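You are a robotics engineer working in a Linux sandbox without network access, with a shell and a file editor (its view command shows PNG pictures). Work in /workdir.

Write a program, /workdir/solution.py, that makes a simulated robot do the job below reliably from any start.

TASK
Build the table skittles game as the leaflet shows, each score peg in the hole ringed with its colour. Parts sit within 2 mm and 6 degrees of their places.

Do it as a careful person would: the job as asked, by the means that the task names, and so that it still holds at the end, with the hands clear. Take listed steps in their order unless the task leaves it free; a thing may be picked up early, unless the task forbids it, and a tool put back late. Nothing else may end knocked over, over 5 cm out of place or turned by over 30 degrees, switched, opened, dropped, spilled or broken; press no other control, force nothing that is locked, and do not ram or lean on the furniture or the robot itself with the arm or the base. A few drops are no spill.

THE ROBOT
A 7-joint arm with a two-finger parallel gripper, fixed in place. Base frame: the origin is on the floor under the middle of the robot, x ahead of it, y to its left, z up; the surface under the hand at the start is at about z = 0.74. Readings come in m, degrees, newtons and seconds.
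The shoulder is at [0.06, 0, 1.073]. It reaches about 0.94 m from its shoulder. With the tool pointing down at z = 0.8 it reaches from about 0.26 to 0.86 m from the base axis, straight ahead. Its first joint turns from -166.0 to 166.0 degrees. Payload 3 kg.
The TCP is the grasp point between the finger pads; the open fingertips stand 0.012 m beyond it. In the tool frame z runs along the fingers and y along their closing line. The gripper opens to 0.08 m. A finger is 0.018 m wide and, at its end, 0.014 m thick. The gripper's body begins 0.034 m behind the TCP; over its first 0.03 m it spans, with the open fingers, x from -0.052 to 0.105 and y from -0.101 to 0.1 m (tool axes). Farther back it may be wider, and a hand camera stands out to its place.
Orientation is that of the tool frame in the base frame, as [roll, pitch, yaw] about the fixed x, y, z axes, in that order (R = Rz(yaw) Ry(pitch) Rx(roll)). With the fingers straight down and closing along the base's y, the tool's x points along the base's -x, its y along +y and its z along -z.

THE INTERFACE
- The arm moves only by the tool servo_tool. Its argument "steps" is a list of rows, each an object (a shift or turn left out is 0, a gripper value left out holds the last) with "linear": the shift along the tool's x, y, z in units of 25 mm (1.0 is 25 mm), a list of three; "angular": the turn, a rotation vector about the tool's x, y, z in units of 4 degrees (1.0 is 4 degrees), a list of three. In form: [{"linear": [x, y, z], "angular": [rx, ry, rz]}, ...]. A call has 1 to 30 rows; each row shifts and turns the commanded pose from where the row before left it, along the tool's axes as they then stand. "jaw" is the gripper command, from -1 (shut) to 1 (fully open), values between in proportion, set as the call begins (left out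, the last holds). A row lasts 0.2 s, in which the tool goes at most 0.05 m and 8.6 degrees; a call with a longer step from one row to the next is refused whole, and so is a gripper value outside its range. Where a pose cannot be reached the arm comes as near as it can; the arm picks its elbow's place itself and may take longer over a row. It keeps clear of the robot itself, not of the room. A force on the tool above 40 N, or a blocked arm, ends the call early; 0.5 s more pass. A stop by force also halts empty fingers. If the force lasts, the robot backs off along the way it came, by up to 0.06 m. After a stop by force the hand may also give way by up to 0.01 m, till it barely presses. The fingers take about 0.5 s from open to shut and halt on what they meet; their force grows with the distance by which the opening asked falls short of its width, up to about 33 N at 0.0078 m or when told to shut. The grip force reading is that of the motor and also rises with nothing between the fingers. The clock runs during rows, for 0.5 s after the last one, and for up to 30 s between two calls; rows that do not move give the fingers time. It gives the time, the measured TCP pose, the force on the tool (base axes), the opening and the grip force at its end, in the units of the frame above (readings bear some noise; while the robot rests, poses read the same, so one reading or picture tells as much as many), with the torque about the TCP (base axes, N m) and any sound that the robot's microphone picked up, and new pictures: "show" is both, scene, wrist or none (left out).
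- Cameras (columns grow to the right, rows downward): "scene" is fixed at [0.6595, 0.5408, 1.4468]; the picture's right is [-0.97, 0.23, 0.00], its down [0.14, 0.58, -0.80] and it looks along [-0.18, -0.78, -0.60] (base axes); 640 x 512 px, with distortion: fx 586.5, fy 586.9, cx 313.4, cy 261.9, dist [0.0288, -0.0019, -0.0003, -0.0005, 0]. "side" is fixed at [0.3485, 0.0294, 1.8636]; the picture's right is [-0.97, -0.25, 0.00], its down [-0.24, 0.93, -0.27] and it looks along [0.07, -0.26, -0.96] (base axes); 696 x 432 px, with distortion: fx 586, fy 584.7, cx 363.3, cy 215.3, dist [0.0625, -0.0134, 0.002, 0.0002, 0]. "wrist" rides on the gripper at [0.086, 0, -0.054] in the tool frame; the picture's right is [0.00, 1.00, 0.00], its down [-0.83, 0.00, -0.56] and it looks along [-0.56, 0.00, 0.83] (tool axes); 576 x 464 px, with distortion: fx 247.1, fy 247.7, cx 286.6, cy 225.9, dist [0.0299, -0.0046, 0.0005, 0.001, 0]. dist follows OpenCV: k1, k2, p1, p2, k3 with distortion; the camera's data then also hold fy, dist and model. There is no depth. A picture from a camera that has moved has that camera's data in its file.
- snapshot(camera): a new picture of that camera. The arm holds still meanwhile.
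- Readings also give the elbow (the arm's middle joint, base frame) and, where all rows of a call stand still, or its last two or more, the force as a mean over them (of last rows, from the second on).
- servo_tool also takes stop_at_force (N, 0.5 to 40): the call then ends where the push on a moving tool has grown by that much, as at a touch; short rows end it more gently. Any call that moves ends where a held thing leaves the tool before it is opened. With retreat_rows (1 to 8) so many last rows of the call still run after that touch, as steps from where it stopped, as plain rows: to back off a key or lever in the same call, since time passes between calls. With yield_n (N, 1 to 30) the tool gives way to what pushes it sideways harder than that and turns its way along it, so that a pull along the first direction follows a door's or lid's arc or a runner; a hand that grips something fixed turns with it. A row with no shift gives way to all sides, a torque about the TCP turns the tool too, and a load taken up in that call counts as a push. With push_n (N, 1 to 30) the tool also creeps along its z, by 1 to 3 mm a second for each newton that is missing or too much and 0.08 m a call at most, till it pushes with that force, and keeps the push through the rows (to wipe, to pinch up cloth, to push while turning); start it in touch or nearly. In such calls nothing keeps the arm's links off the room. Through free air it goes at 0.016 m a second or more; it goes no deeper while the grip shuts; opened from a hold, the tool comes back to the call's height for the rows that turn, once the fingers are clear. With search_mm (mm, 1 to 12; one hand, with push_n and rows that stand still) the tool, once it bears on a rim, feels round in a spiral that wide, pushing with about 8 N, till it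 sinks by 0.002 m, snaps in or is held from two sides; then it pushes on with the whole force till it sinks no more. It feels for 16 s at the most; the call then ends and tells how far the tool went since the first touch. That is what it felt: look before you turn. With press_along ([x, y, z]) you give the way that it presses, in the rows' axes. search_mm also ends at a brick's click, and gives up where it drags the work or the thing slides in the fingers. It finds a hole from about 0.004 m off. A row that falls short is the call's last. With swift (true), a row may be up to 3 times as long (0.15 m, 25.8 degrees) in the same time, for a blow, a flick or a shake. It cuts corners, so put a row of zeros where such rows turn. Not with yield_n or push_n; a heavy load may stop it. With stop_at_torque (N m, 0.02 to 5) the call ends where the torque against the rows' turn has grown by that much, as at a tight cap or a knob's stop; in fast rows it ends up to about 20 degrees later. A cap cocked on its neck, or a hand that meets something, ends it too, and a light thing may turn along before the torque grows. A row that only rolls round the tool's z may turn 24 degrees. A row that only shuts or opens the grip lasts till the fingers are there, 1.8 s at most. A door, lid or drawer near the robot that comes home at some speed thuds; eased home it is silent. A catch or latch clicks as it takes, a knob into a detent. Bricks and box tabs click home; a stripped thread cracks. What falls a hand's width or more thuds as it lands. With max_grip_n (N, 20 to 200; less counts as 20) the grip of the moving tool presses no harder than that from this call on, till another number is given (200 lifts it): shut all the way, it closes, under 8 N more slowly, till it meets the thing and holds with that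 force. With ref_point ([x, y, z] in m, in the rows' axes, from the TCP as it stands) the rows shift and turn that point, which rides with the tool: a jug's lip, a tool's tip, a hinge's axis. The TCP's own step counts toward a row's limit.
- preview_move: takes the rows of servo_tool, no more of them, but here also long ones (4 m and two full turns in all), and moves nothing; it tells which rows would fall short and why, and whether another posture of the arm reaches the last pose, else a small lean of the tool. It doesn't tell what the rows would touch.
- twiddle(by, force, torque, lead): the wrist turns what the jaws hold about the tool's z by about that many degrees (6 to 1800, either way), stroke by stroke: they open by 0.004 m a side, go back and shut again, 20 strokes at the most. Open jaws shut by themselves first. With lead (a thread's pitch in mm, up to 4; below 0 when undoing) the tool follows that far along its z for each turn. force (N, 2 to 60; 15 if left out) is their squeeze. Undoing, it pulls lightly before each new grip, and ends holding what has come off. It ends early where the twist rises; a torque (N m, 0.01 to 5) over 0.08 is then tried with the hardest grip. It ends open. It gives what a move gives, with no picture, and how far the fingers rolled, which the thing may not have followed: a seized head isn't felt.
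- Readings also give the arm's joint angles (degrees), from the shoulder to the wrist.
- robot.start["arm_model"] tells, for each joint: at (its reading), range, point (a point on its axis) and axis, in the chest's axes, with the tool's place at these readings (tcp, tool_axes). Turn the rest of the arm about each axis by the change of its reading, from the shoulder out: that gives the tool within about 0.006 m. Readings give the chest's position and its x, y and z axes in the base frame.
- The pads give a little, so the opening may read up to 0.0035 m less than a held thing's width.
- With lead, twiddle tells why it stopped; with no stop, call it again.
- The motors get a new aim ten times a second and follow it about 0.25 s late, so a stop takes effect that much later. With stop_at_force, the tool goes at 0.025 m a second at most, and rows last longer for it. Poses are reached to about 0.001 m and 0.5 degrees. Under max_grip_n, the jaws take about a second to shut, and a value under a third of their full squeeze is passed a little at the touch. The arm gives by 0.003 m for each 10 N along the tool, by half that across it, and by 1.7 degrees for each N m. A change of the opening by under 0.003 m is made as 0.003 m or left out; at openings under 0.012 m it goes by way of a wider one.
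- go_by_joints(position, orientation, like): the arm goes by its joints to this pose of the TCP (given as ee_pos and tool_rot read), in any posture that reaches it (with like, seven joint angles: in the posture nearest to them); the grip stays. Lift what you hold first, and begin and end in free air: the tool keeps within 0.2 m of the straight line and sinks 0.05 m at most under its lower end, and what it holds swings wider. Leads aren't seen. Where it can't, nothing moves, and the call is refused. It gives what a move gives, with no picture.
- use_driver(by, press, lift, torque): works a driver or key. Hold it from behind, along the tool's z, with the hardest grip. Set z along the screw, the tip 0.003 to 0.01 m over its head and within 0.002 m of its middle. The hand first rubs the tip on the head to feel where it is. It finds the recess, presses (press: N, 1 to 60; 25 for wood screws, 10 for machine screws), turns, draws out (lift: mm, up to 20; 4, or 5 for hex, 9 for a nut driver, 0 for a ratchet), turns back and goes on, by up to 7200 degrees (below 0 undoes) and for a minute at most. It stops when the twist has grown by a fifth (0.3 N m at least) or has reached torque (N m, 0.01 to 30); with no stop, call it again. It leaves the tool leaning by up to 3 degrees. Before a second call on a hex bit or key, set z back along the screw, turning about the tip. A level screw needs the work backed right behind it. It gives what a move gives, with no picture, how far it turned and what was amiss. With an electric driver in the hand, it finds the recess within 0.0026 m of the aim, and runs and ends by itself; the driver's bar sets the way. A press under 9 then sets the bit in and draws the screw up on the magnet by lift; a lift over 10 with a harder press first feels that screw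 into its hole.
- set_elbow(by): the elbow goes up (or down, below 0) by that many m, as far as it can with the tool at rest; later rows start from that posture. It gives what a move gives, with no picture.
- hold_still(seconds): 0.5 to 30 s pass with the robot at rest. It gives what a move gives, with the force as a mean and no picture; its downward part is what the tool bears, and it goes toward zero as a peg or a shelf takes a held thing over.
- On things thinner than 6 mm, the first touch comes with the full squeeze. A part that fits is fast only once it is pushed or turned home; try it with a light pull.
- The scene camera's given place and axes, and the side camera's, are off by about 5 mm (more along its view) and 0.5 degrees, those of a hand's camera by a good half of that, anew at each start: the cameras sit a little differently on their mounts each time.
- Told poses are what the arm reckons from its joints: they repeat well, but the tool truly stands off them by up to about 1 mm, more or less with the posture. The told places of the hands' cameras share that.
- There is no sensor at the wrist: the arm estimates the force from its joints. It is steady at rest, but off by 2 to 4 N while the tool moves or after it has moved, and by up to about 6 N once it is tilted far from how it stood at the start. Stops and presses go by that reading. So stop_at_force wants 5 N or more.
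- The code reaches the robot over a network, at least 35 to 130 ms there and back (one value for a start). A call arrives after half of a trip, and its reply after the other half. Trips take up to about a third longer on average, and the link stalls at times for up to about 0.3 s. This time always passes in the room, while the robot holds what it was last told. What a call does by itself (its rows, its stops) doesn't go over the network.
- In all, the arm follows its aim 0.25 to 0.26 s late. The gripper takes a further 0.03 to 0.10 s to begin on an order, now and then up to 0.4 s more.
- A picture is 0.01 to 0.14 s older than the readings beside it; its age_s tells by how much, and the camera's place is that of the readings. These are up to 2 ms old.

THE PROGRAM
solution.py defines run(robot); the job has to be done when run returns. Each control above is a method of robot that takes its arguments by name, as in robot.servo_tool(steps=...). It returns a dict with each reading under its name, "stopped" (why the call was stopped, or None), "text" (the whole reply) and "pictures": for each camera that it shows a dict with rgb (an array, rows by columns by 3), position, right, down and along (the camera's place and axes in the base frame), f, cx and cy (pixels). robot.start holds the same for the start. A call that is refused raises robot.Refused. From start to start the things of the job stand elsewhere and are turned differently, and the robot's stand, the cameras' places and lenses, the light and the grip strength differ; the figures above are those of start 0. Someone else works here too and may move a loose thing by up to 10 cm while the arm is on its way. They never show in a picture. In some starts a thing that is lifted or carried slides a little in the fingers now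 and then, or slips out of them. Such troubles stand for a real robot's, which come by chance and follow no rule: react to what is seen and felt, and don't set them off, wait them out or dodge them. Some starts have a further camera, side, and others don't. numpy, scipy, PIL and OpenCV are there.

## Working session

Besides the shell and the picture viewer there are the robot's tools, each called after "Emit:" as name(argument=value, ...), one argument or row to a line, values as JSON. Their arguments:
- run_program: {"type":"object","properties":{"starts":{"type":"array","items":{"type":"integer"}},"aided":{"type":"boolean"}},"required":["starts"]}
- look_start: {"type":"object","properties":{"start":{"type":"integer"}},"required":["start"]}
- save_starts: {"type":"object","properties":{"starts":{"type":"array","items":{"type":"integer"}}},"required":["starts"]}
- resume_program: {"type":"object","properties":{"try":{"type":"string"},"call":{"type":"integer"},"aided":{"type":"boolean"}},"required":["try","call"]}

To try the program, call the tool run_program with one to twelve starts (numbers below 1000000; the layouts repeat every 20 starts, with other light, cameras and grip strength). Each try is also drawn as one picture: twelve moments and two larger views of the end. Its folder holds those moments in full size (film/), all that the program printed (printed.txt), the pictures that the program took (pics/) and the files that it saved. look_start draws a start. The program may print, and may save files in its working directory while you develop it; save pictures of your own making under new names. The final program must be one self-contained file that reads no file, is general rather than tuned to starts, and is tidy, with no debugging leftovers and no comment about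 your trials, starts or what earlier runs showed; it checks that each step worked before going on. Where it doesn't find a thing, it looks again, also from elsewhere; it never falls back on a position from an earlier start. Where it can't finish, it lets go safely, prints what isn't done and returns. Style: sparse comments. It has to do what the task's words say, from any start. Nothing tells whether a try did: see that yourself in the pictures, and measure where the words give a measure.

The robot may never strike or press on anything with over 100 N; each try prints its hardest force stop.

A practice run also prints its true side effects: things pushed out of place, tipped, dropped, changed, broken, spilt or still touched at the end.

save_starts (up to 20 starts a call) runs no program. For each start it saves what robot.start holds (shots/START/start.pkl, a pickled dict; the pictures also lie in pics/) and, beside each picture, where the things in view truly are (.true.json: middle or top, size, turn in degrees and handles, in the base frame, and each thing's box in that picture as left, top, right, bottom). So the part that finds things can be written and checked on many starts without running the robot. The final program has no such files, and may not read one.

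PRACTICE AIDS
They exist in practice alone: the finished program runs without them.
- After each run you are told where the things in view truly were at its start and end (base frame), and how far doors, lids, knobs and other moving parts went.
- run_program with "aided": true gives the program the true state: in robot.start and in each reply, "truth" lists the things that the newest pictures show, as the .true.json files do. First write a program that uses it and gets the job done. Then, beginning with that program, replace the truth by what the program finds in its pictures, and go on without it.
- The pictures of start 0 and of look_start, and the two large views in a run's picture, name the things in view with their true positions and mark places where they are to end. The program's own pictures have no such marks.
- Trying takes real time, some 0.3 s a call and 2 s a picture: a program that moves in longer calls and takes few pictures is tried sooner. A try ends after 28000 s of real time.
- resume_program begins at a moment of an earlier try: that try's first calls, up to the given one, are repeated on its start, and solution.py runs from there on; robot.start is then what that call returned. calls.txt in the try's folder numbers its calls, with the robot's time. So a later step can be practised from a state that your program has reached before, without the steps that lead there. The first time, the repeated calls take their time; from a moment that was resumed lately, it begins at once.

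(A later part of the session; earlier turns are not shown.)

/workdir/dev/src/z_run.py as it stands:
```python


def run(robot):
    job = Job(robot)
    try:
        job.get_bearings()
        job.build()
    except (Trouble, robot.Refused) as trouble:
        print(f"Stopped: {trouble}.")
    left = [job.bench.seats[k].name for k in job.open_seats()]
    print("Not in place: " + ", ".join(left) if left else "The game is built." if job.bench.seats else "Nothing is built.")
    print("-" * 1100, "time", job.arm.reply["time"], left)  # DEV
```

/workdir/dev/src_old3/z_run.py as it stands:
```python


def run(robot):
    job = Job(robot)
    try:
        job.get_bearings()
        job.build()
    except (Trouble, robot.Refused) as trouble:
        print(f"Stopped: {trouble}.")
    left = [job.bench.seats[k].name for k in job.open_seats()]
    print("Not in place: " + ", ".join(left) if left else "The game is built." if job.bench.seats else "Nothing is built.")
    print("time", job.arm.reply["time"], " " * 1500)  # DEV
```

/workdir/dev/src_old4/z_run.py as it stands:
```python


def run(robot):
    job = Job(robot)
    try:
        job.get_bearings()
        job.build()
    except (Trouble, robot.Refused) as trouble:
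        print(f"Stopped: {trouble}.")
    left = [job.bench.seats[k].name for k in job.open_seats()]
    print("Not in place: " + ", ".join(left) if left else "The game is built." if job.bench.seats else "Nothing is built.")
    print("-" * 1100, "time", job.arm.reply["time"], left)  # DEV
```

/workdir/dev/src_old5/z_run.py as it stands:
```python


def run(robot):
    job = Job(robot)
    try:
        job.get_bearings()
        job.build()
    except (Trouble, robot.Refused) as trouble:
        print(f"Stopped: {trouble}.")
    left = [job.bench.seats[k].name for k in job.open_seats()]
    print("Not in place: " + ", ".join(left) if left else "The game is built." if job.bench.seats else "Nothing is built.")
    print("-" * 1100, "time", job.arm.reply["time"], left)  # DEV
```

View /workdir/runs/029_start45/film.png

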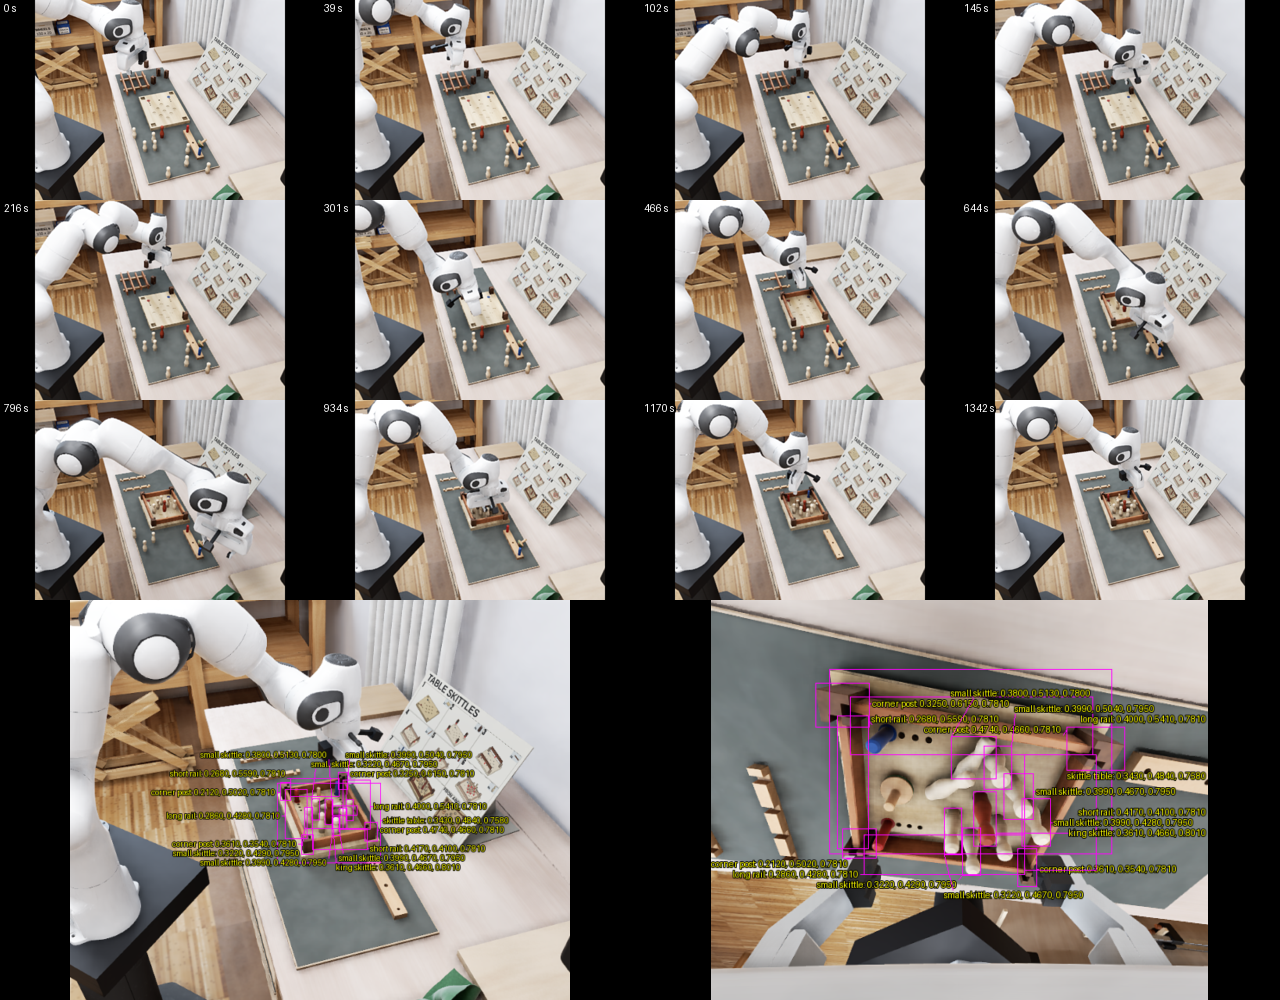

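```bash
cd /workdir; ls; ls dev dev/src; wc -l dev/src/*.py; cat dev/mk.sh
```

```text
__pycache__
dev
pics
runs
shots
solution.py
start0
surv
v
dev:
cal0.pkl
col.pkl
ed.py
exp0.py
groove_cases.pkl
groove_views.pkl
head0.py
lib.py
m1.py
m2.py
m3.py
m4.py
mk.sh
resume.txt
show.py
src
src_old
src_old2
src_old3
src_old4
src_old5
t_a.py
t_board.py
t_calls.py
t_case.py
t_col.py
t_col2.py
t_col3.py
t_col4.py
t_col5.py
t_det.py
t_det2.py
t_fix.py
t_fix2.py
t_groove.py
t_groove2.py
t_hold.py
t_ik.py
t_lens.py
t_like.py
t_like2.py
t_log.py
t_look.py
t_pic.py
t_plan.py
t_prof.py
t_prof2.py
t_raw.py
t_rec.py
t_ring.py
t_sheet.py
t_sheet2.py
t_slide.py
t_stuck.py
t_track.py
t_why.py
tri.py
x_common.py
x_drag.py
x_p1.py
x_p2.py
x_p3.py
x_restore.py
x_resume.py
x_survey.py
x_track.py

dev/src:
a_geom.py
a_zdev.py
b_shapes.py
c_view.py
d_parts.py
e_arm.py
f_plan.py
g_job.py
z_run.py
  123 dev/src/a_geom.py
   13 dev/src/a_zdev.py
  236 dev/src/b_shapes.py
  296 dev/src/c_view.py
  272 dev/src/d_parts.py
  217 dev/src/e_arm.py
  348 dev/src/f_plan.py
  432 dev/src/g_job.py
   12 dev/src/z_run.py
 1949 total
#!/bin/bash
cd /workdir/dev; cat src/[a-y]_*.py ${1:-src/z_run.py} > ../solution.py; python3 -m py_compile ../solution.py && date
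```

```bash
cd /workdir/dev/src; cat a_geom.py a_zdev.py b_shapes.py c_view.py
```

```text
"""Builds the table skittles game in the order of its leaflet.

Lengths are in mm and angles in degrees. Poses are 4x4 matrices in the bench frame, which has its
origin on the table top under the middle of the board as first seen, x along the board, z up.
"""
import itertools
from collections import Counter, namedtuple

import cv2
import numpy as np
from numpy.linalg import inv, norm
from scipy import ndimage
from scipy.spatial import cKDTree
from scipy.spatial.transform import Rotation

X, Y, Z = np.eye(3)


class Trouble(Exception):
    """A step did not go as planned."""


# ---------------------------------------------------------------- geometry

def unit(v):
    v = np.asarray(v, float)
    return v / np.maximum(norm(v, axis=-1, keepdims=True), 1e-12)


def pose(place, axes=np.eye(3)):
    T = np.eye(4)
    T[:3, :3], T[:3, 3] = axes, place
    return T


def shift(x=0.0, y=0.0, z=0.0):
    return pose((x, y, z))


def motion(v):
    """The pose given by a shift and a rotation vector."""
    return pose(v[:3], cv2.Rodrigues(np.radians(np.asarray(v[3:6], float)))[0])


def spin(axis, angle):
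    return motion(np.r_[0, 0, 0, np.asarray(axis, float) * angle])


def twist(T):
    """The inverse of motion."""
    return np.r_[T[:3, 3], Rotation.from_matrix(T[:3, :3]).as_rotvec(degrees=True)]


def apply(T, points):
    return np.asarray(points, float) @ T[:3, :3].T + T[:3, 3]


def angle(a, b):
    return np.degrees(np.arccos(np.clip(unit(a) @ unit(b), -1, 1)))


def heading(v):
    return np.degrees(np.arctan2(v[1], v[0]))


def bearing(degrees):
    return np.array([np.cos(np.radians(degrees)), np.sin(np.radians(degrees)), 0])


def wrap(degrees, period=360):
    return (degrees + period / 2) % period - period / 2


def frame_of(place, z, y):
    """The pose with this z axis and its y axis as near to y as can be."""
    z = unit(z)
    x = unit(np.cross(y, z))
    return pose(place, np.c_[x, np.cross(z, x), z])


def swing(a, b):
    """The shortest turn that takes direction a to direction b."""
    axis = np.cross(a, b)
    if norm(axis) < 1e-9:
        axis = np.cross(a, X if abs(unit(a)[0]) < 0.9 else Y)
    return spin(unit(axis), angle(a, b))


def about(point, T):
    """The turn T made about this point."""
    return pose(point) @ T @ pose(-np.asarray(point))


def blend(A, B, share):
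    T = A @ motion(twist(inv(A) @ B) * share)
    T[:3, 3] = A[:3, 3] + (B[:3, 3] - A[:3, 3]) * share
    return T


def corners(low, high):
    return np.array(list(itertools.product(*zip(low, high))), float)


def box_distance(points, low, high):
    """Signed distance of points from a box."""
    d = np.maximum(np.subtract(low, points), np.subtract(points, high))
    return norm(np.maximum(d, 0), axis=-1) + np.minimum(d.max(-1), 0)


def box_skin(low, high, step):
    ticks = [np.linspace(a, b, int(np.ceil((b - a) / step)) + 1) for a, b in zip(low, high)]
    grid = np.stack(np.meshgrid(*ticks, indexing="ij"), -1).reshape(-1, 3)
    return grid[box_distance(grid, low, high) > -1e-6]


def box_edges(low, high, step):
    skin = box_skin(low, high, step)
    return skin[(np.isclose(skin, low) | np.isclose(skin, high)).sum(1) > 1]


def ramp(value, low, high):
    return np.clip((value - low) / (high - low), 0, 1)

import pickle, zlib  # DEV
np.set_printoptions(suppress=True, precision=2, linewidth=200)  # DEV
NOTE, LOG, STATES = [], [], []  # DEV
def log_view(arm, job=[None]):  # DEV
    p = arm.reply["pictures"]["wrist"]; key = zlib.crc32(np.ascontiguousarray(p["rgb"]).tobytes())  # DEV
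    if not LOG or LOG[-1]["key"] != key:  # DEV
        import sys  # DEV
        j = arm.job  # DEV
        LOG.append(dict(key=key, call=arm.calls, who=[sys._getframe(k).f_code.co_name for k in (2, 3)], meta={k: v for k, v in p.items() if k != "rgb"}, reached=arm.reached, frame=arm.frame, mount=arm.mount, width=arm.width, lighting=arm.lighting, board=j.bench.board, leaflet=j.bench.leaflet, hold=j.hold, held=j.bench.parts.index(j.held) if j.held in j.bench.parts else None, parts=[(q.name, q.pose, q.seat) for q in j.bench.parts]))  # DEV
def dump_state(job):  # DEV
    a, b = job.arm, job.bench  # DEV
    STATES.append(dict(call=a.calls, frame=a.frame, mount=a.mount, lighting=a.lighting, aim=a.aim, board=b.board, leaflet=b.leaflet, seats=[tuple(s) for s in b.seats], parts=[(q.name, q.pose, q.seat) for q in b.parts]))  # DEV
    pickle.dump(dict(log=LOG, states=STATES, start={k: v for k, v in job.robot.start.items() if k != "pictures"}), open("log.pkl", "wb"))  # DEV

# ---------------------------------------------------------------- shapes

class Shape:
    """A rigid shape. Its contour is a set of points, each with the direction across the edge."""

    def unhidden(self, points, eye):
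        steps = np.r_[1.5, 2.5, np.arange(4, 60, 2.5)]
        rays = points[:, None] + unit(eye - points)[:, None] * steps[:, None]
        return self.depth(rays).max(1) < 0.15

    def outline(self, eye):
        """The edges seen from eye: points, directions across them, and which are silhouette."""
        points, across, rim = self.edges(eye)
        keep = self.unhidden(points, eye)
        return points[keep], across[keep], rim[keep]


def facing_edges(points, first, second, eye):
    """For edges between two faces: which are seen, the direction across, which are silhouette."""
    sight = unit(eye - points)
    a, b = (first * sight).sum(1), (second * sight).sum(1)
    across = unit(np.cross(np.cross(first, second), sight))
    across *= np.where((across * (first + second)).sum(1) < 0, -1, 1)[:, None]
    return (a > 0) | (b > 0), across, (a > 0) != (b > 0)


class Turned(Shape):
    """A shape turned on a lathe about z; the profile lists (radius, height) from the foot up."""
    round = True
    symmetries = [spin(Z, t) for t in range(0, 360, 15)]

    def __init__(self, profile, bands=()):
        self.profile = p = np.array(profile, float)
        self.height, self.radius = p[-1, 1], p[:, 0].max()
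        self.middle = np.array([0, 0, self.height / 2])
        side = unit(np.c_[np.diff(p[:, 1]), -np.diff(p[:, 0])])
        flank = []
        for a, b, n in zip(p, p[1:], side):
            count = max(1, round(norm(b - a) / 2))
            flank += [np.r_[a + (b - a) * (i + 0.5) / count, n] for i in range(count)]
        self.flank = np.array(flank)
        normals = np.vstack([[0, -1], side, [0, 1]])
        rings = []
        for (r, z), a, b in zip(p, normals, normals[1:]):
            if a[0] * b[1] - a[1] * b[0] > 0.02 and r > 1:
                for t in np.linspace(0, 360, int(r * 3) + 4, endpoint=False):
                    e = bearing(t)
                    rings.append([e * r + Z * z, e * a[0] + Z * a[1], e * b[0] + Z * b[1],
                                  X * (z in bands)])
        self.rings = np.array(rings).transpose(1, 0, 2)
        spokes = np.array([bearing(t) for t in range(0, 360, 30)])
        rows = np.vstack([self.flank[::2, :2], p])
        self.skin = np.vstack([spokes * r + Z * z for r, z in rows])
        self.hulls = [np.vstack([spokes * r + Z * z for r, z in p[i:i + 2]])
                      for i in range(len(p) - 1)]

    def depth(self, points):
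        z = points[..., 2]
        r = np.interp(z, self.profile[:, 1], self.profile[:, 0])
        inside = r - np.hypot(points[..., 0], points[..., 1])
        return np.minimum(inside, np.minimum(z, self.height - z))

    def edges(self, eye):
        r, z, out, up = self.flank.T
        cos = (r * out + up * (z - eye[2])) / np.maximum(out * np.hypot(*eye[:2]), 1e-9)
        seen = np.tile(abs(cos) < 1, 2)
        t = np.arccos(np.clip(cos, -1, 1))
        t = np.arctan2(eye[1], eye[0]) + np.r_[t, -t]
        r, z, out, up = np.tile(self.flank.T, 2)
        points = np.c_[r * np.cos(t), r * np.sin(t), z][seen]
        normals = np.c_[out * np.cos(t), out * np.sin(t), up][seen]
        ring, first, second, painted = self.rings
        shown, across, rim = facing_edges(ring, first, second, eye)
        keep = rim | (shown & (painted[:, 0] > 0))
        return (np.vstack([points, ring[keep]]), np.vstack([normals, across[keep]]),
                np.r_[np.ones(len(points), bool), rim[keep]])


class Block(Shape):
    """A box standing on z = 0, with bevelled edges and with boxes cut out of it."""
    round = False

    def __init__(self, size, step, bevel=0.0, cuts=()):
        self.size = np.array(size, float)
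        self.low, self.high = self.size * [-0.5, -0.5, 0], self.size * [0.5, 0.5, 1]
        self.height, self.middle = size[2], np.array([0, 0, size[2] / 2])
        self.cuts, self.bevel = cuts, 0
        self.symmetries = [np.eye(4)] + [about(self.middle, spin(a, 180)) for a in (X, Y, Z) if not cuts]
        self.skin = box_skin(self.low, self.high, 4.5)
        self.hulls = [corners(self.low, self.high)]
        found = []
        planes = [sorted({v[k] for box in [(self.low, self.high), *cuts] for v in box})
                  for k in range(3)]
        for k, (i, j) in enumerate([(1, 2), (0, 2), (0, 1)]):
            count = max(4, round(self.size[k] / step))
            for a, b in itertools.product(planes[i], planes[j]):
                line = np.zeros((count, 3))
                line[:, i], line[:, j] = a, b
                line[:, k] = np.linspace(self.low[k] + 1.5, self.high[k] - 1.5, count)
                outward = [(np.eye(3)[i] * s, np.eye(3)[j] * t) for s in (1, -1) for t in (1, -1)]
                solid = np.array([self.depth(line - 0.1 * (u + v)) > 0 for u, v in outward])
                for n in np.flatnonzero(solid.sum(0) == 1):
                    found.append([line[n], *outward[solid[:, n].argmax()]])
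        points, first, second = np.array(found).transpose(1, 0, 2)
        if bevel:
            slant = unit(first + second)
            points = np.vstack([points - bevel * second, points - bevel * first])
            first, second = np.vstack([first, second]), np.vstack([slant, slant])
        self.creases, self.bevel = (points, first, second), bevel

    def depth(self, points):
        def into(low, high, bevel=0):
            d = np.minimum(points - low, high - points)
            x, y, z = d[..., 0], d[..., 1], d[..., 2]
            inside = np.minimum(np.minimum(x, y), z)
            if bevel:
                corner = np.minimum(np.minimum(x + y, y + z), x + z)
                inside = np.minimum(inside, (corner - bevel) / 2 ** 0.5)
            return inside
        inside = into(self.low, self.high, self.bevel)
        for low, high in self.cuts:
            inside = np.minimum(inside, -into(np.array(low), np.array(high)))
        return inside

    def edges(self, eye):
        shown, across, rim = facing_edges(*self.creases, eye)
        keep = rim if self.bevel else shown
        return self.creases[0][keep], across[keep], rim[keep]


MAT_TOP, BOARD_TOP = 9.0, 27.0
TABLE = (-560, -225, -30), (600, 260, 0)  # DEV
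WORKPLACE = (-530, -205), (530, 200)
MAT = (-400, -185, 0), (400, 125, MAT_TOP)
SIDE_BOARDS = [((455, 135, 0), (650, 500, 18)), ((-650, 135, 0), (-455, 500, 18))]
HOLDER = (175, 45, 0), (345, 75, 23)
RACK = [((x - 7, -163, 0), (x + 7, -11, 20)) for x in (-320, -220)]
CLOTH = (525, -130, 0), (620, 135, 25)
LEAFLET = (-210, 0, 0), (210, 25, 305)
LEAFLET_LEAN = spin(X, -29)
SOCKETS = [(105 * a, 80 * b) for a, b in ((-1, 1), (1, 1), (-1, -1), (1, -1))]
RINGED = [(-78, 56), (-78, -56)]
TOP_HOLE = (-66, 0)
SPOTS = [(25 + 27 * (i + j), 27 * (i - j)) for i in (-1, 0, 1) for j in (-1, 0, 1)]


class Board(Shape):
    """The marks on the board's face; across each, the picture grows brighter."""
    middle = np.array([0, 0, BOARD_TOP])
    low, high = np.array([-124, -99, MAT_TOP]), np.array([124, 99, BOARD_TOP])
    hulls = [corners(low, high)]
    skin = box_skin(low, high, 6)

    def __init__(self):
        discs = [(TOP_HOLE, 4.25, 14)] + [(spot, 8.65, 15) for spot in SPOTS]
        for x, y in RINGED:
            discs += [((x, y), 8.5, 24)] + [((x + 13 * i, y), 3.2, 10) for i in (1, 2, 3)]
        marks = [(np.r_[c, BOARD_TOP] + bearing(t) * r, bearing(t))
                 for c, r, n in discs for t in np.linspace(0, 360, n, endpoint=False)]
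        marks += [(np.r_[c, BOARD_TOP] + bearing(t) * 11.2 + bearing(t + 90) * s, bearing(t))
                  for c in SOCKETS for t in (0, 90, 180, 270) for s in np.linspace(-9, 9, 7)]
        self.points, self.across = np.array(marks).transpose(1, 0, 2)

    def outline(self, eye):
        tangent = np.cross(Z, self.across)
        across = unit(np.cross(tangent, eye - self.points))
        return self.points, across, np.zeros(len(across), bool)


def skittle(height):
    return Turned([(7.5, 0), (8, 0.6), (8, 4), (10, 0.33 * height), (5.2, 0.67 * height),
                   (7.5, 0.81 * height), (7.5, height - 3.8), (4, height)])


PEG = Turned([(2.2, 0), (3, 1), (3, 9.99), (5, 10), (6, 11), (6, 49), (4, 51)])
TOP = Turned([(0.6, 0), (4, 3.7), (4, 11.5), (17, 18.7), (17, 22.5), (5, 27.5), (5, 50.9), (3.6, 52.3)],
             bands=(22.5,))
POST = Block((22, 22, 48), 2.5, cuts=[((5, -4.2, 10), (12, 4.2, 49)), ((-4.2, 5, 10), (4.2, 12, 49))])
BOARD = Board()

# Each kind of part: how many, its shape, its material, and the tilts at which it can rest.
Kind = namedtuple("Kind", "count shape tint rests")
KINDS = {
    "long rail": Kind(2, Block((199, 8, 28), 3.5, bevel=0.8), "rail", (0, 90)),
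    "short rail": Kind(2, Block((149, 8, 28), 3.5, bevel=0.8), "rail", (0, 90)),
    "post": Kind(4, POST, "post", (0, 90)),
    "king": Kind(1, skittle(73.5), "king", (0, 93.2)),
    "skittle": Kind(8, skittle(62), "ivory", (0, 93.8)),
    "blue peg": Kind(1, PEG, "blue", (0, 90)),
    "red peg": Kind(1, PEG, "red", (0, 90)),
    "top": Kind(1, TOP, "beech", (0, 49, 113)),
}

Seat = namedtuple("Seat", "name pose depth")


def list_seats(pegs):
    """Where each part belongs on the board and how deep it goes in, in the order of the leaflet."""
    return [
        *(Seat("post", shift(*s, 17) @ spin(Z, t), 10) for s, t in zip(SOCKETS, (-90, 180, 0, 90))),
        *(Seat("long rail", shift(0, y, BOARD_TOP), 38) for y in (80, -80)),
        *(Seat("short rail", shift(x, 0, BOARD_TOP) @ spin(Z, 90), 38) for x in (-105, 105)),
        Seat("king", shift(*SPOTS[4], 24), 3),
        *(Seat("skittle", shift(*s, 24), 3) for s in sorted(SPOTS[:4] + SPOTS[5:])),
        *(Seat(name, shift(*hole, 17), 10) for name, hole in zip(pegs, RINGED)),
        Seat("top", shift(*TOP_HOLE, 16), 11)]


def over(points, low, high):
    return ((points[..., :2] > low[:2]) & (points[..., :2] < high[:2])).all(-1)


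def ground(points, board):
    """The height of what things rest on at these places."""
    on_board = over(apply(inv(board), points), BOARD.low, BOARD.high)
    return np.where(on_board, BOARD_TOP, over(points, *MAT) * MAT_TOP)


def resting(shape, x, y, level, turn):
    """The pose of a shape turned so, with its middle over x, y and its lowest point at level."""
    T = turn @ pose(-shape.middle)
    return shift(x, y, level - apply(T, shape.skin)[:, 2].min()) @ T
< truncated lines 360-387 >
...ed": [(-2.1, 1, 1.15), (-1.6, 1.3, 1.5), (-1.2, 1.32, 1.75), (-0.7, 1.24, 1.59), (0.2, 0.72, 0.78)],
    "blue": [(-2.1, 0.5, -0.65), (-1.6, 0.43, -1), (-1.1, 0.2, -1.15), (-0.35, 0.17, -1.12), (0.25, 0.11, -0.82)],
    "green": [(-1.2, -0.74, -0.23), (0.3, -0.45, -0.11)],
}
ALIKE = {("ivory", "board"): 0.1, ("ivory", "paper"): 0.3, ("beech", "board"): 0.5, ("paper", "mat"): 0}
TINTS = sorted({kind.tint for kind in KINDS.values()})
GAMMA = 2.2


def told_camera(picture):
    axes = np.c_[picture["right"], picture["down"], picture["along"]]
    return pose(np.array(picture["position"]) * 1000, Rotation.from_matrix(axes).as_matrix())


def sample(image, uv, border=cv2.BORDER_REPLICATE, how=cv2.INTER_LINEAR):
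    """The image's values at a 2-d array of pixel places."""
    uv = np.clip(uv, -3000, 3000).astype(np.float32)
    return cv2.remap(image, uv, None, how, borderMode=border)


class View:
    """A picture and where it was taken from."""

    def __init__(self, picture, camera, tool=None, width=0.0, lighting=None):
        self.lighting, self.colours, self.inverse = lighting, None, inv(camera)
        self.picture, self.camera, self.tool, self.width = picture, camera, tool, width
        self.rgb = np.asarray(picture["rgb"], np.float32) / 255
        self.free = np.zeros(self.rgb.shape[:2], np.uint8)
        self.free[3:-3, 3:-3] = 1
        if tool is not None:
            boxes = hand_boxes(width)[:7]
            boxes[6, 0, 2] = -50
            for low, high in boxes:
                self.paint(self.free, apply(tool, corners(low - 0.7, high + 0.7)), 0)

    @property
    def eye(self):
        return self.camera[:3, 3]

    def corrected(self, frame, mount):
        """The same picture after corrections to the bench frame and the camera's mount."""
        return View(self.picture, inv(frame) @ self.camera @ mount, inv(frame) @ self.tool, self.width, self.lighting)

    def lens(self, q):
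        """Pixel places of points given in the camera's frame."""
        p = self.picture
        k1, k2, p1, p2, k3 = map(float, p.get("dist", np.zeros(5)))
        depth = np.maximum(q[..., 2], 1)
        x, y = q[..., 0] / depth, q[..., 1] / depth
        r = np.minimum(x * x + y * y, 3)
        gain = 1 + r * (k1 + r * (k2 + r * k3))
        xy = np.clip(x * y, -3, 3)
        u = x * gain + 2 * p1 * xy + p2 * (r + 2 * np.minimum(x * x, 3))
        v = y * gain + 2 * p2 * xy + p1 * (r + 2 * np.minimum(y * y, 3))
        return np.stack([u * p["f"] + p["cx"], v * p.get("fy", p["f"]) + p["cy"]], -1)

    def pixels(self, points):
        camera = self.camera.astype(points.dtype) if points.dtype == np.float32 else self.camera
        return self.lens((points - camera[:3, 3]) @ camera[:3, :3])

    def paint(self, image, points, value):
        """Fills the convex hull of the points' images."""
        uv = np.clip(self.pixels(points), -3000, 3000)
        hull = cv2.convexHull(np.round(uv * 8).astype(np.int32))
        cv2.fillConvexPoly(image, hull, value, shift=3)

    def at(self, image, uv):
        flat = np.reshape(uv, (-1, 1, 2))
        if not len(flat):
            return np.zeros(uv.shape[:-1] + image.shape[2:], image.dtype)
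        how = cv2.INTER_NEAREST if image.dtype == np.uint8 else cv2.INTER_LINEAR
        values = sample(image, uv if uv.ndim == 3 else flat, cv2.BORDER_CONSTANT, how)
        return values.reshape(uv.shape[:-1] + image.shape[2:])

    def mat_colour(self):
        """The mat's colour in this picture, or None where too little of it shows."""
        x, y = np.meshgrid(np.arange(MAT[0][0] + 9, MAT[1][0], 9), np.arange(MAT[0][1] + 9, MAT[1][1], 9))
        points = np.stack([x, y, np.full_like(x, MAT_TOP)], -1).astype(float)
        uv = self.pixels(points)
        rgb = self.at(self.rgb, uv)[(self.at(self.free, uv) > 0) & ((abs(x) > 135) | (y < -110))]
        rgb = rgb[rgb[:, 0] < rgb[:, 1] * 1.1]
        return np.median(rgb, 0) if len(rgb) > 60 else None

    def tones(self, grey):
        """Light, hue and warmth of each pixel as against the mat's usual colour."""
        mat = self.mat_colour()
        if mat is not None:
            grey = grey * np.clip(mat[1] / grey[1], 0.7, 1.4)
        r, g, b = cv2.split(np.log((cv2.GaussianBlur(self.rgb, (0, 0), 0.8) + 0.03) / np.float32(grey + 0.03)))
        return (r + g + b) / 3, r - 2 * g + b, r - b

    def likeness(self, tint):
        """For each pixel, how surely it shows this material (0 to 255)."""
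        if self.colours is None:
            grey, cast = self.lighting
            light, hue, warmth = self.tones(grey)
            hue, warmth = (v - float(c) * ramp(light, -0.4, 0.4) for v, c in zip((hue, warmth), cast))
            step = np.clip((light + 3) * 50, 0, 255).astype(np.uint8)
            level = np.arange(256) / 50 - 3
            blown = ramp(np.maximum(self.rgb[..., 0], self.rgb[..., 2]), 0.95, 1) * 0.06
            match = {}
            for name, knots in COLOURS.items():
                lights, hues, warmths = np.array(knots).T
                h, w = np.interp(level, lights, hues), np.interp(level, lights, warmths)
                beyond = (level - np.clip(level, lights[0], lights[-1])) / 0.15
                loose = 0.018 + 0.1 * abs(h) + 0.02 * abs(w) + 0.03 * np.maximum(-level - 0.5, 0)
                h, w, beyond, loose, wide = (cv2.LUT(step, np.float32(v)) for v in
                                             (h, w, beyond, loose, 0.05 + 0.08 * abs(w)))
                miss = ((hue - h) / (loose + blown)) ** 2 + ((warmth - w) / (wide + blown * 2)) ** 2
                match[name] = cv2.pow(1 + (miss + beyond ** 2) / 8, -5)
            self.colours = {}
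            for name in [*TINTS, "paper", "green"]:
                rivals = [m * ALIKE.get((name, n), 1) for n, m in match.items() if n != name]
                share = match[name] / (match[name] + np.max(rivals, 0) + 0.003)
                self.colours[name] = (share * 255).astype(np.uint8)
            # The top is beech with a green band; the holder and the rack are beech too.
            wood, limit = self.colours["beech"], np.full_like(self.free, 255)
            band = np.minimum(self.colours.pop("green"), cv2.dilate(wood, np.ones((7, 7), np.uint8)))
            for low, high in [HOLDER, *RACK]:
                self.paint(limit, corners(np.subtract(low, 1.5), np.add(high, 1.5)), 100)
            self.colours["beech"] = np.minimum(np.maximum(wood, band), limit)
        return self.colours[tint]

    def clear_of(self, place, others):
        """Where the picture is covered neither by the hand nor by things nearer than place."""
        free = self.free.copy()
        limit = norm(place - self.eye)
        for shape, T in others:
            middle = apply(T, shape.middle)
            if norm(middle - self.eye) < limit and (middle - self.eye) @ self.camera[:3, 2] > 20:
                for hull in shape.hulls:
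                    self.paint(free, apply(T, hull), 0)
        return cv2.erode(free, np.ones((3, 3), np.uint8))


def read_lighting(views, board):
    """The mat's colour, and the cast in hue and warmth that the light gives to the board."""
    grey = np.median([c for c in map(View.mat_colour, views) if c is not None], 0)
    face = apply(board, BOARD.skin[BOARD.skin[:, 2] == BOARD_TOP] * [0.9, 0.9, 1])
    light, hue, warmth = np.vstack([
        view.at(np.dstack(view.tones(grey)), view.pixels(face))[view.at(view.free, view.pixels(face)) > 0]
        for view in views]).T
    lights, hues, warmths = np.array(COLOURS["board"]).T
    return grey, np.median([hue - np.interp(light, lights, hues), warmth - np.interp(light, lights, warmths)], 1)


def edge_profiles(view, uv, normal, reach, polarity):
    """How strong an edge lies at each offset along the normals."""
    offsets = np.arange(-reach - 2, reach + 2.01, 0.25)
    along = normal[:, ::-1] * [1, -1]
    line = uv[:, None] + normal[:, None] * offsets[:, None]
    colour = sum(sample(view.rgb, line + along[:, None] * k, how=cv2.INTER_CUBIC)
                 for k in (-0.8, 0, 0.8)) / 3
    # Blur acts on the light itself, so edges keep their places only with the gamma undone.
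    light = np.maximum(colour, 0.02) ** GAMMA
    slope = ndimage.gaussian_filter1d(light, 2.0, axis=1, order=1) * 4
    slope /= GAMMA * ndimage.uniform_filter1d(light, 41, axis=1) ** (1 - 1 / GAMMA)
    if polarity is None:
        strength = np.maximum(slope[..., 1], 0) * 1.7
    else:
        grey = slope.mean(-1, keepdims=True)
        strength = norm(grey + (slope - grey) * 2, axis=-1)
    return offsets, strength, line


def fit(shape, views, placed, sigma, reaches, masks=None, tint=None):
    """Fits a shape's edges to pictures.

    placed(x, view) is the shape's pose in the camera's frame; sigma is the prior spread of x.
    Returns x and, for each view, the share of edge points that found an edge and their number.
    """
    # A last unknown is by how many pixels light and shade make the shape seem swollen.
    sigma = np.r_[sigma, 0.5]
    x = np.zeros(len(sigma))
    masks = masks or [view.free for view in views]
    for reach in reaches:
        slopes, strengths, owner = [], [], []
        for k, (view, mask) in enumerate(zip(views, masks)):
            T = placed(x[:-1], view)
            points, across, rim = shape.outline(inv(T)[:3, 3])
            uv = view.lens(apply(T, points))
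            keep = view.at(mask, uv) > 0
            if not keep.any():
                continue
            points, across, rim, uv = points[keep], across[keep], rim[keep], uv[keep]
            sight = points - inv(T)[:3, 3]
            along = view.lens(apply(T, points + 0.05 * unit(np.cross(sight, across)))) - uv
            normal = unit(along[:, ::-1] * [1, -1])
            outward = view.lens(apply(T, points + 0.05 * across)) - uv
            normal *= np.sign((normal * outward).sum(1) + 1e-12)[:, None]
            moved = [view.lens(apply(placed(x[:-1] + d, view), points)) for d in np.eye(len(x) - 1) * 0.01]
            slopes.append(np.stack([((m - uv) * normal).sum(1) * 100 for m in moved] + [np.ones(len(uv))], 1))
            offsets, strength, line = edge_profiles(view, uv + normal * x[-1], normal, reach, tint)
            if tint is not None:
                like = view.at(view.likeness(tint), line) / 255
                inner, outer = np.roll(like, 6, 1), np.roll(like, -6, 1)
                gate = (0.15 + 0.85 * inner) * (1 - 0.6 * outer)
                strength = strength * np.where(rim[:, None], gate, np.maximum(inner, outer) * 0.7 + 0.1)
            strengths.append(strength)
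            owner.append(np.full(len(uv), k))
        if not slopes:
            return x[:-1], np.zeros(len(views)), np.zeros(len(views))
        J, S, owner = np.vstack(slopes), np.vstack(strengths), np.concatenate(owner)
        before, peak, after = S[:, 7:-9], S[:, 8:-8], S[:, 9:-7]
        where = offsets[8:-8] + 0.125 * np.clip(
            (before - after) / np.minimum(before - 2 * peak + after, -1e-9), -1, 1)
        worth = np.where((peak >= before) & (peak > after), peak / (peak + 0.04), 0)
        step, rows = np.zeros(len(x)), np.arange(len(J))
        for spread in reach * np.array([0.7, 0.5, 0.35, 0.25, 0.2]):
            miss = where - (J @ step)[:, None]
            vote = worth / (1 + (miss / spread) ** 2)
            best = vote.argmax(1)
            weight = vote[rows, best] * worth[rows, best] / (1 + (miss[rows, best] / spread) ** 2)
            weight = weight / (0.35 * max(reach, 1.5)) ** 2
            step = np.linalg.solve(J.T @ (J * weight[:, None]) + np.diag(sigma ** -2),
                                   J.T @ (weight * where[rows, best]) - x / sigma ** 2)
        x = x + step
    met = (ramp(worth, 0.12, 0.35) * (abs(where - (J @ step)[:, None]) < 0.7)).max(1)
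    count = np.bincount(owner, minlength=len(views))
    fit.swell = x[-1]  # DEV
    return x[:-1], np.bincount(owner, met, len(views)) / np.maximum(count, 1), count


def ground_map(view, centre, half, step, height):
    """The picture as seen from straight above, at this height."""
    ticks = np.arange(-half, half + step / 2, step)
    x, y = np.meshgrid(centre[0] + ticks, centre[1] + ticks)
    uv = view.pixels(np.stack([x, y, np.full_like(x, height)], -1))
    return sample(view.rgb, uv), view.at(view.free, uv)


def board_pattern(step, yaw):
    """Brightness and colourfulness of the board from above, turned by yaw."""
    fine = np.full((361, 361, 2), (0.3, 0), np.float32)
    fine[81:280, 56:305] = 0.85, 0
    for x, y in SOCKETS:
        fine[169 + y:192 + y, 169 + x:192 + x, 0] = 0.4
    for x, y in RINGED:
        cv2.circle(fine, (180 + x, 180 + y), 8, (0.35, 1), -1)
        for i in range(4):
            cv2.circle(fine, (180 + x + 13 * i, 180 + y), 3, (0.1, 0), -1)
    mask = np.zeros((361, 361, 1), np.float32)
    mask[63:298, 32:329] = 1
    half = int(185 / step)
    M = cv2.getRotationMatrix2D((180, 180), -yaw, 1 / step)
    M[:, 2] += half - 180
    fine = np.dstack([cv2.GaussianBlur(fine, (0, 0), step * 0.6), mask])
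    return cv2.warpAffine(fine, M, (2 * half + 1,) * 2)


def spot_board(view, centre, half, height, step):
    """The likeliest pose of the board within half of centre, and how well it matches."""
    rgb, free = ground_map(view, centre, half + 185, step, height)
    grey = rgb.mean(-1)
    grey = np.where(free > 0, grey, grey[free > 0].mean() if free.any() else 0).astype(np.float32)
    vivid = (rgb[..., 0] - rgb[..., 1:].max(-1)).clip(0) + (rgb[..., 2] - rgb[..., 0]).clip(0)
    vivid = (vivid - cv2.blur(vivid, (int(60 / step),) * 2)) * free

    def match(yaw):
        light, paint, mask = cv2.split(board_pattern(step, yaw))
        light = (light - (light * mask).sum() / mask.sum()) * mask
        mean, power, cross, rings = (cv2.matchTemplate(a, b, cv2.TM_CCORR) for a, b in (
            (grey, mask), (grey * grey, mask), (grey, light), (vivid, paint)))
        spread = np.sqrt(np.maximum(power - mean ** 2 / mask.sum(), mask.sum() * 0.01))
        score = cross / spread / norm(light) + np.clip(rings / paint.sum(), -0.2, 0.2)
        row, column = np.unravel_index(score.argmax(), score.shape)
        return score[row, column], yaw, (np.array([column, row]) - (len(score) - 1) / 2) * step

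    best = max(map(match, range(0, 360, 6)), key=lambda m: m[0])
    score, yaw, offset = max(map(match, best[1] + np.arange(-4, 5)), key=lambda m: m[0])
    return pose(np.r_[centre[:2] + offset, height - BOARD_TOP]) @ spin(Z, yaw), score



def read_rings(views):
    """The names of the pegs that belong in the two ringed holes."""
    redness = []
    for hole in RINGED:
        ring = np.array([np.r_[hole, BOARD_TOP] + bearing(t) * 6 for t in range(0, 360, 20)])
        red, _, blue = np.vstack([view.at(view.rgb, view.pixels(ring)) for view in views]).T
        redness.append((red - blue).mean())
    return ["blue peg", "red peg"] if redness[0] < redness[1] else ["red peg", "blue peg"]
```

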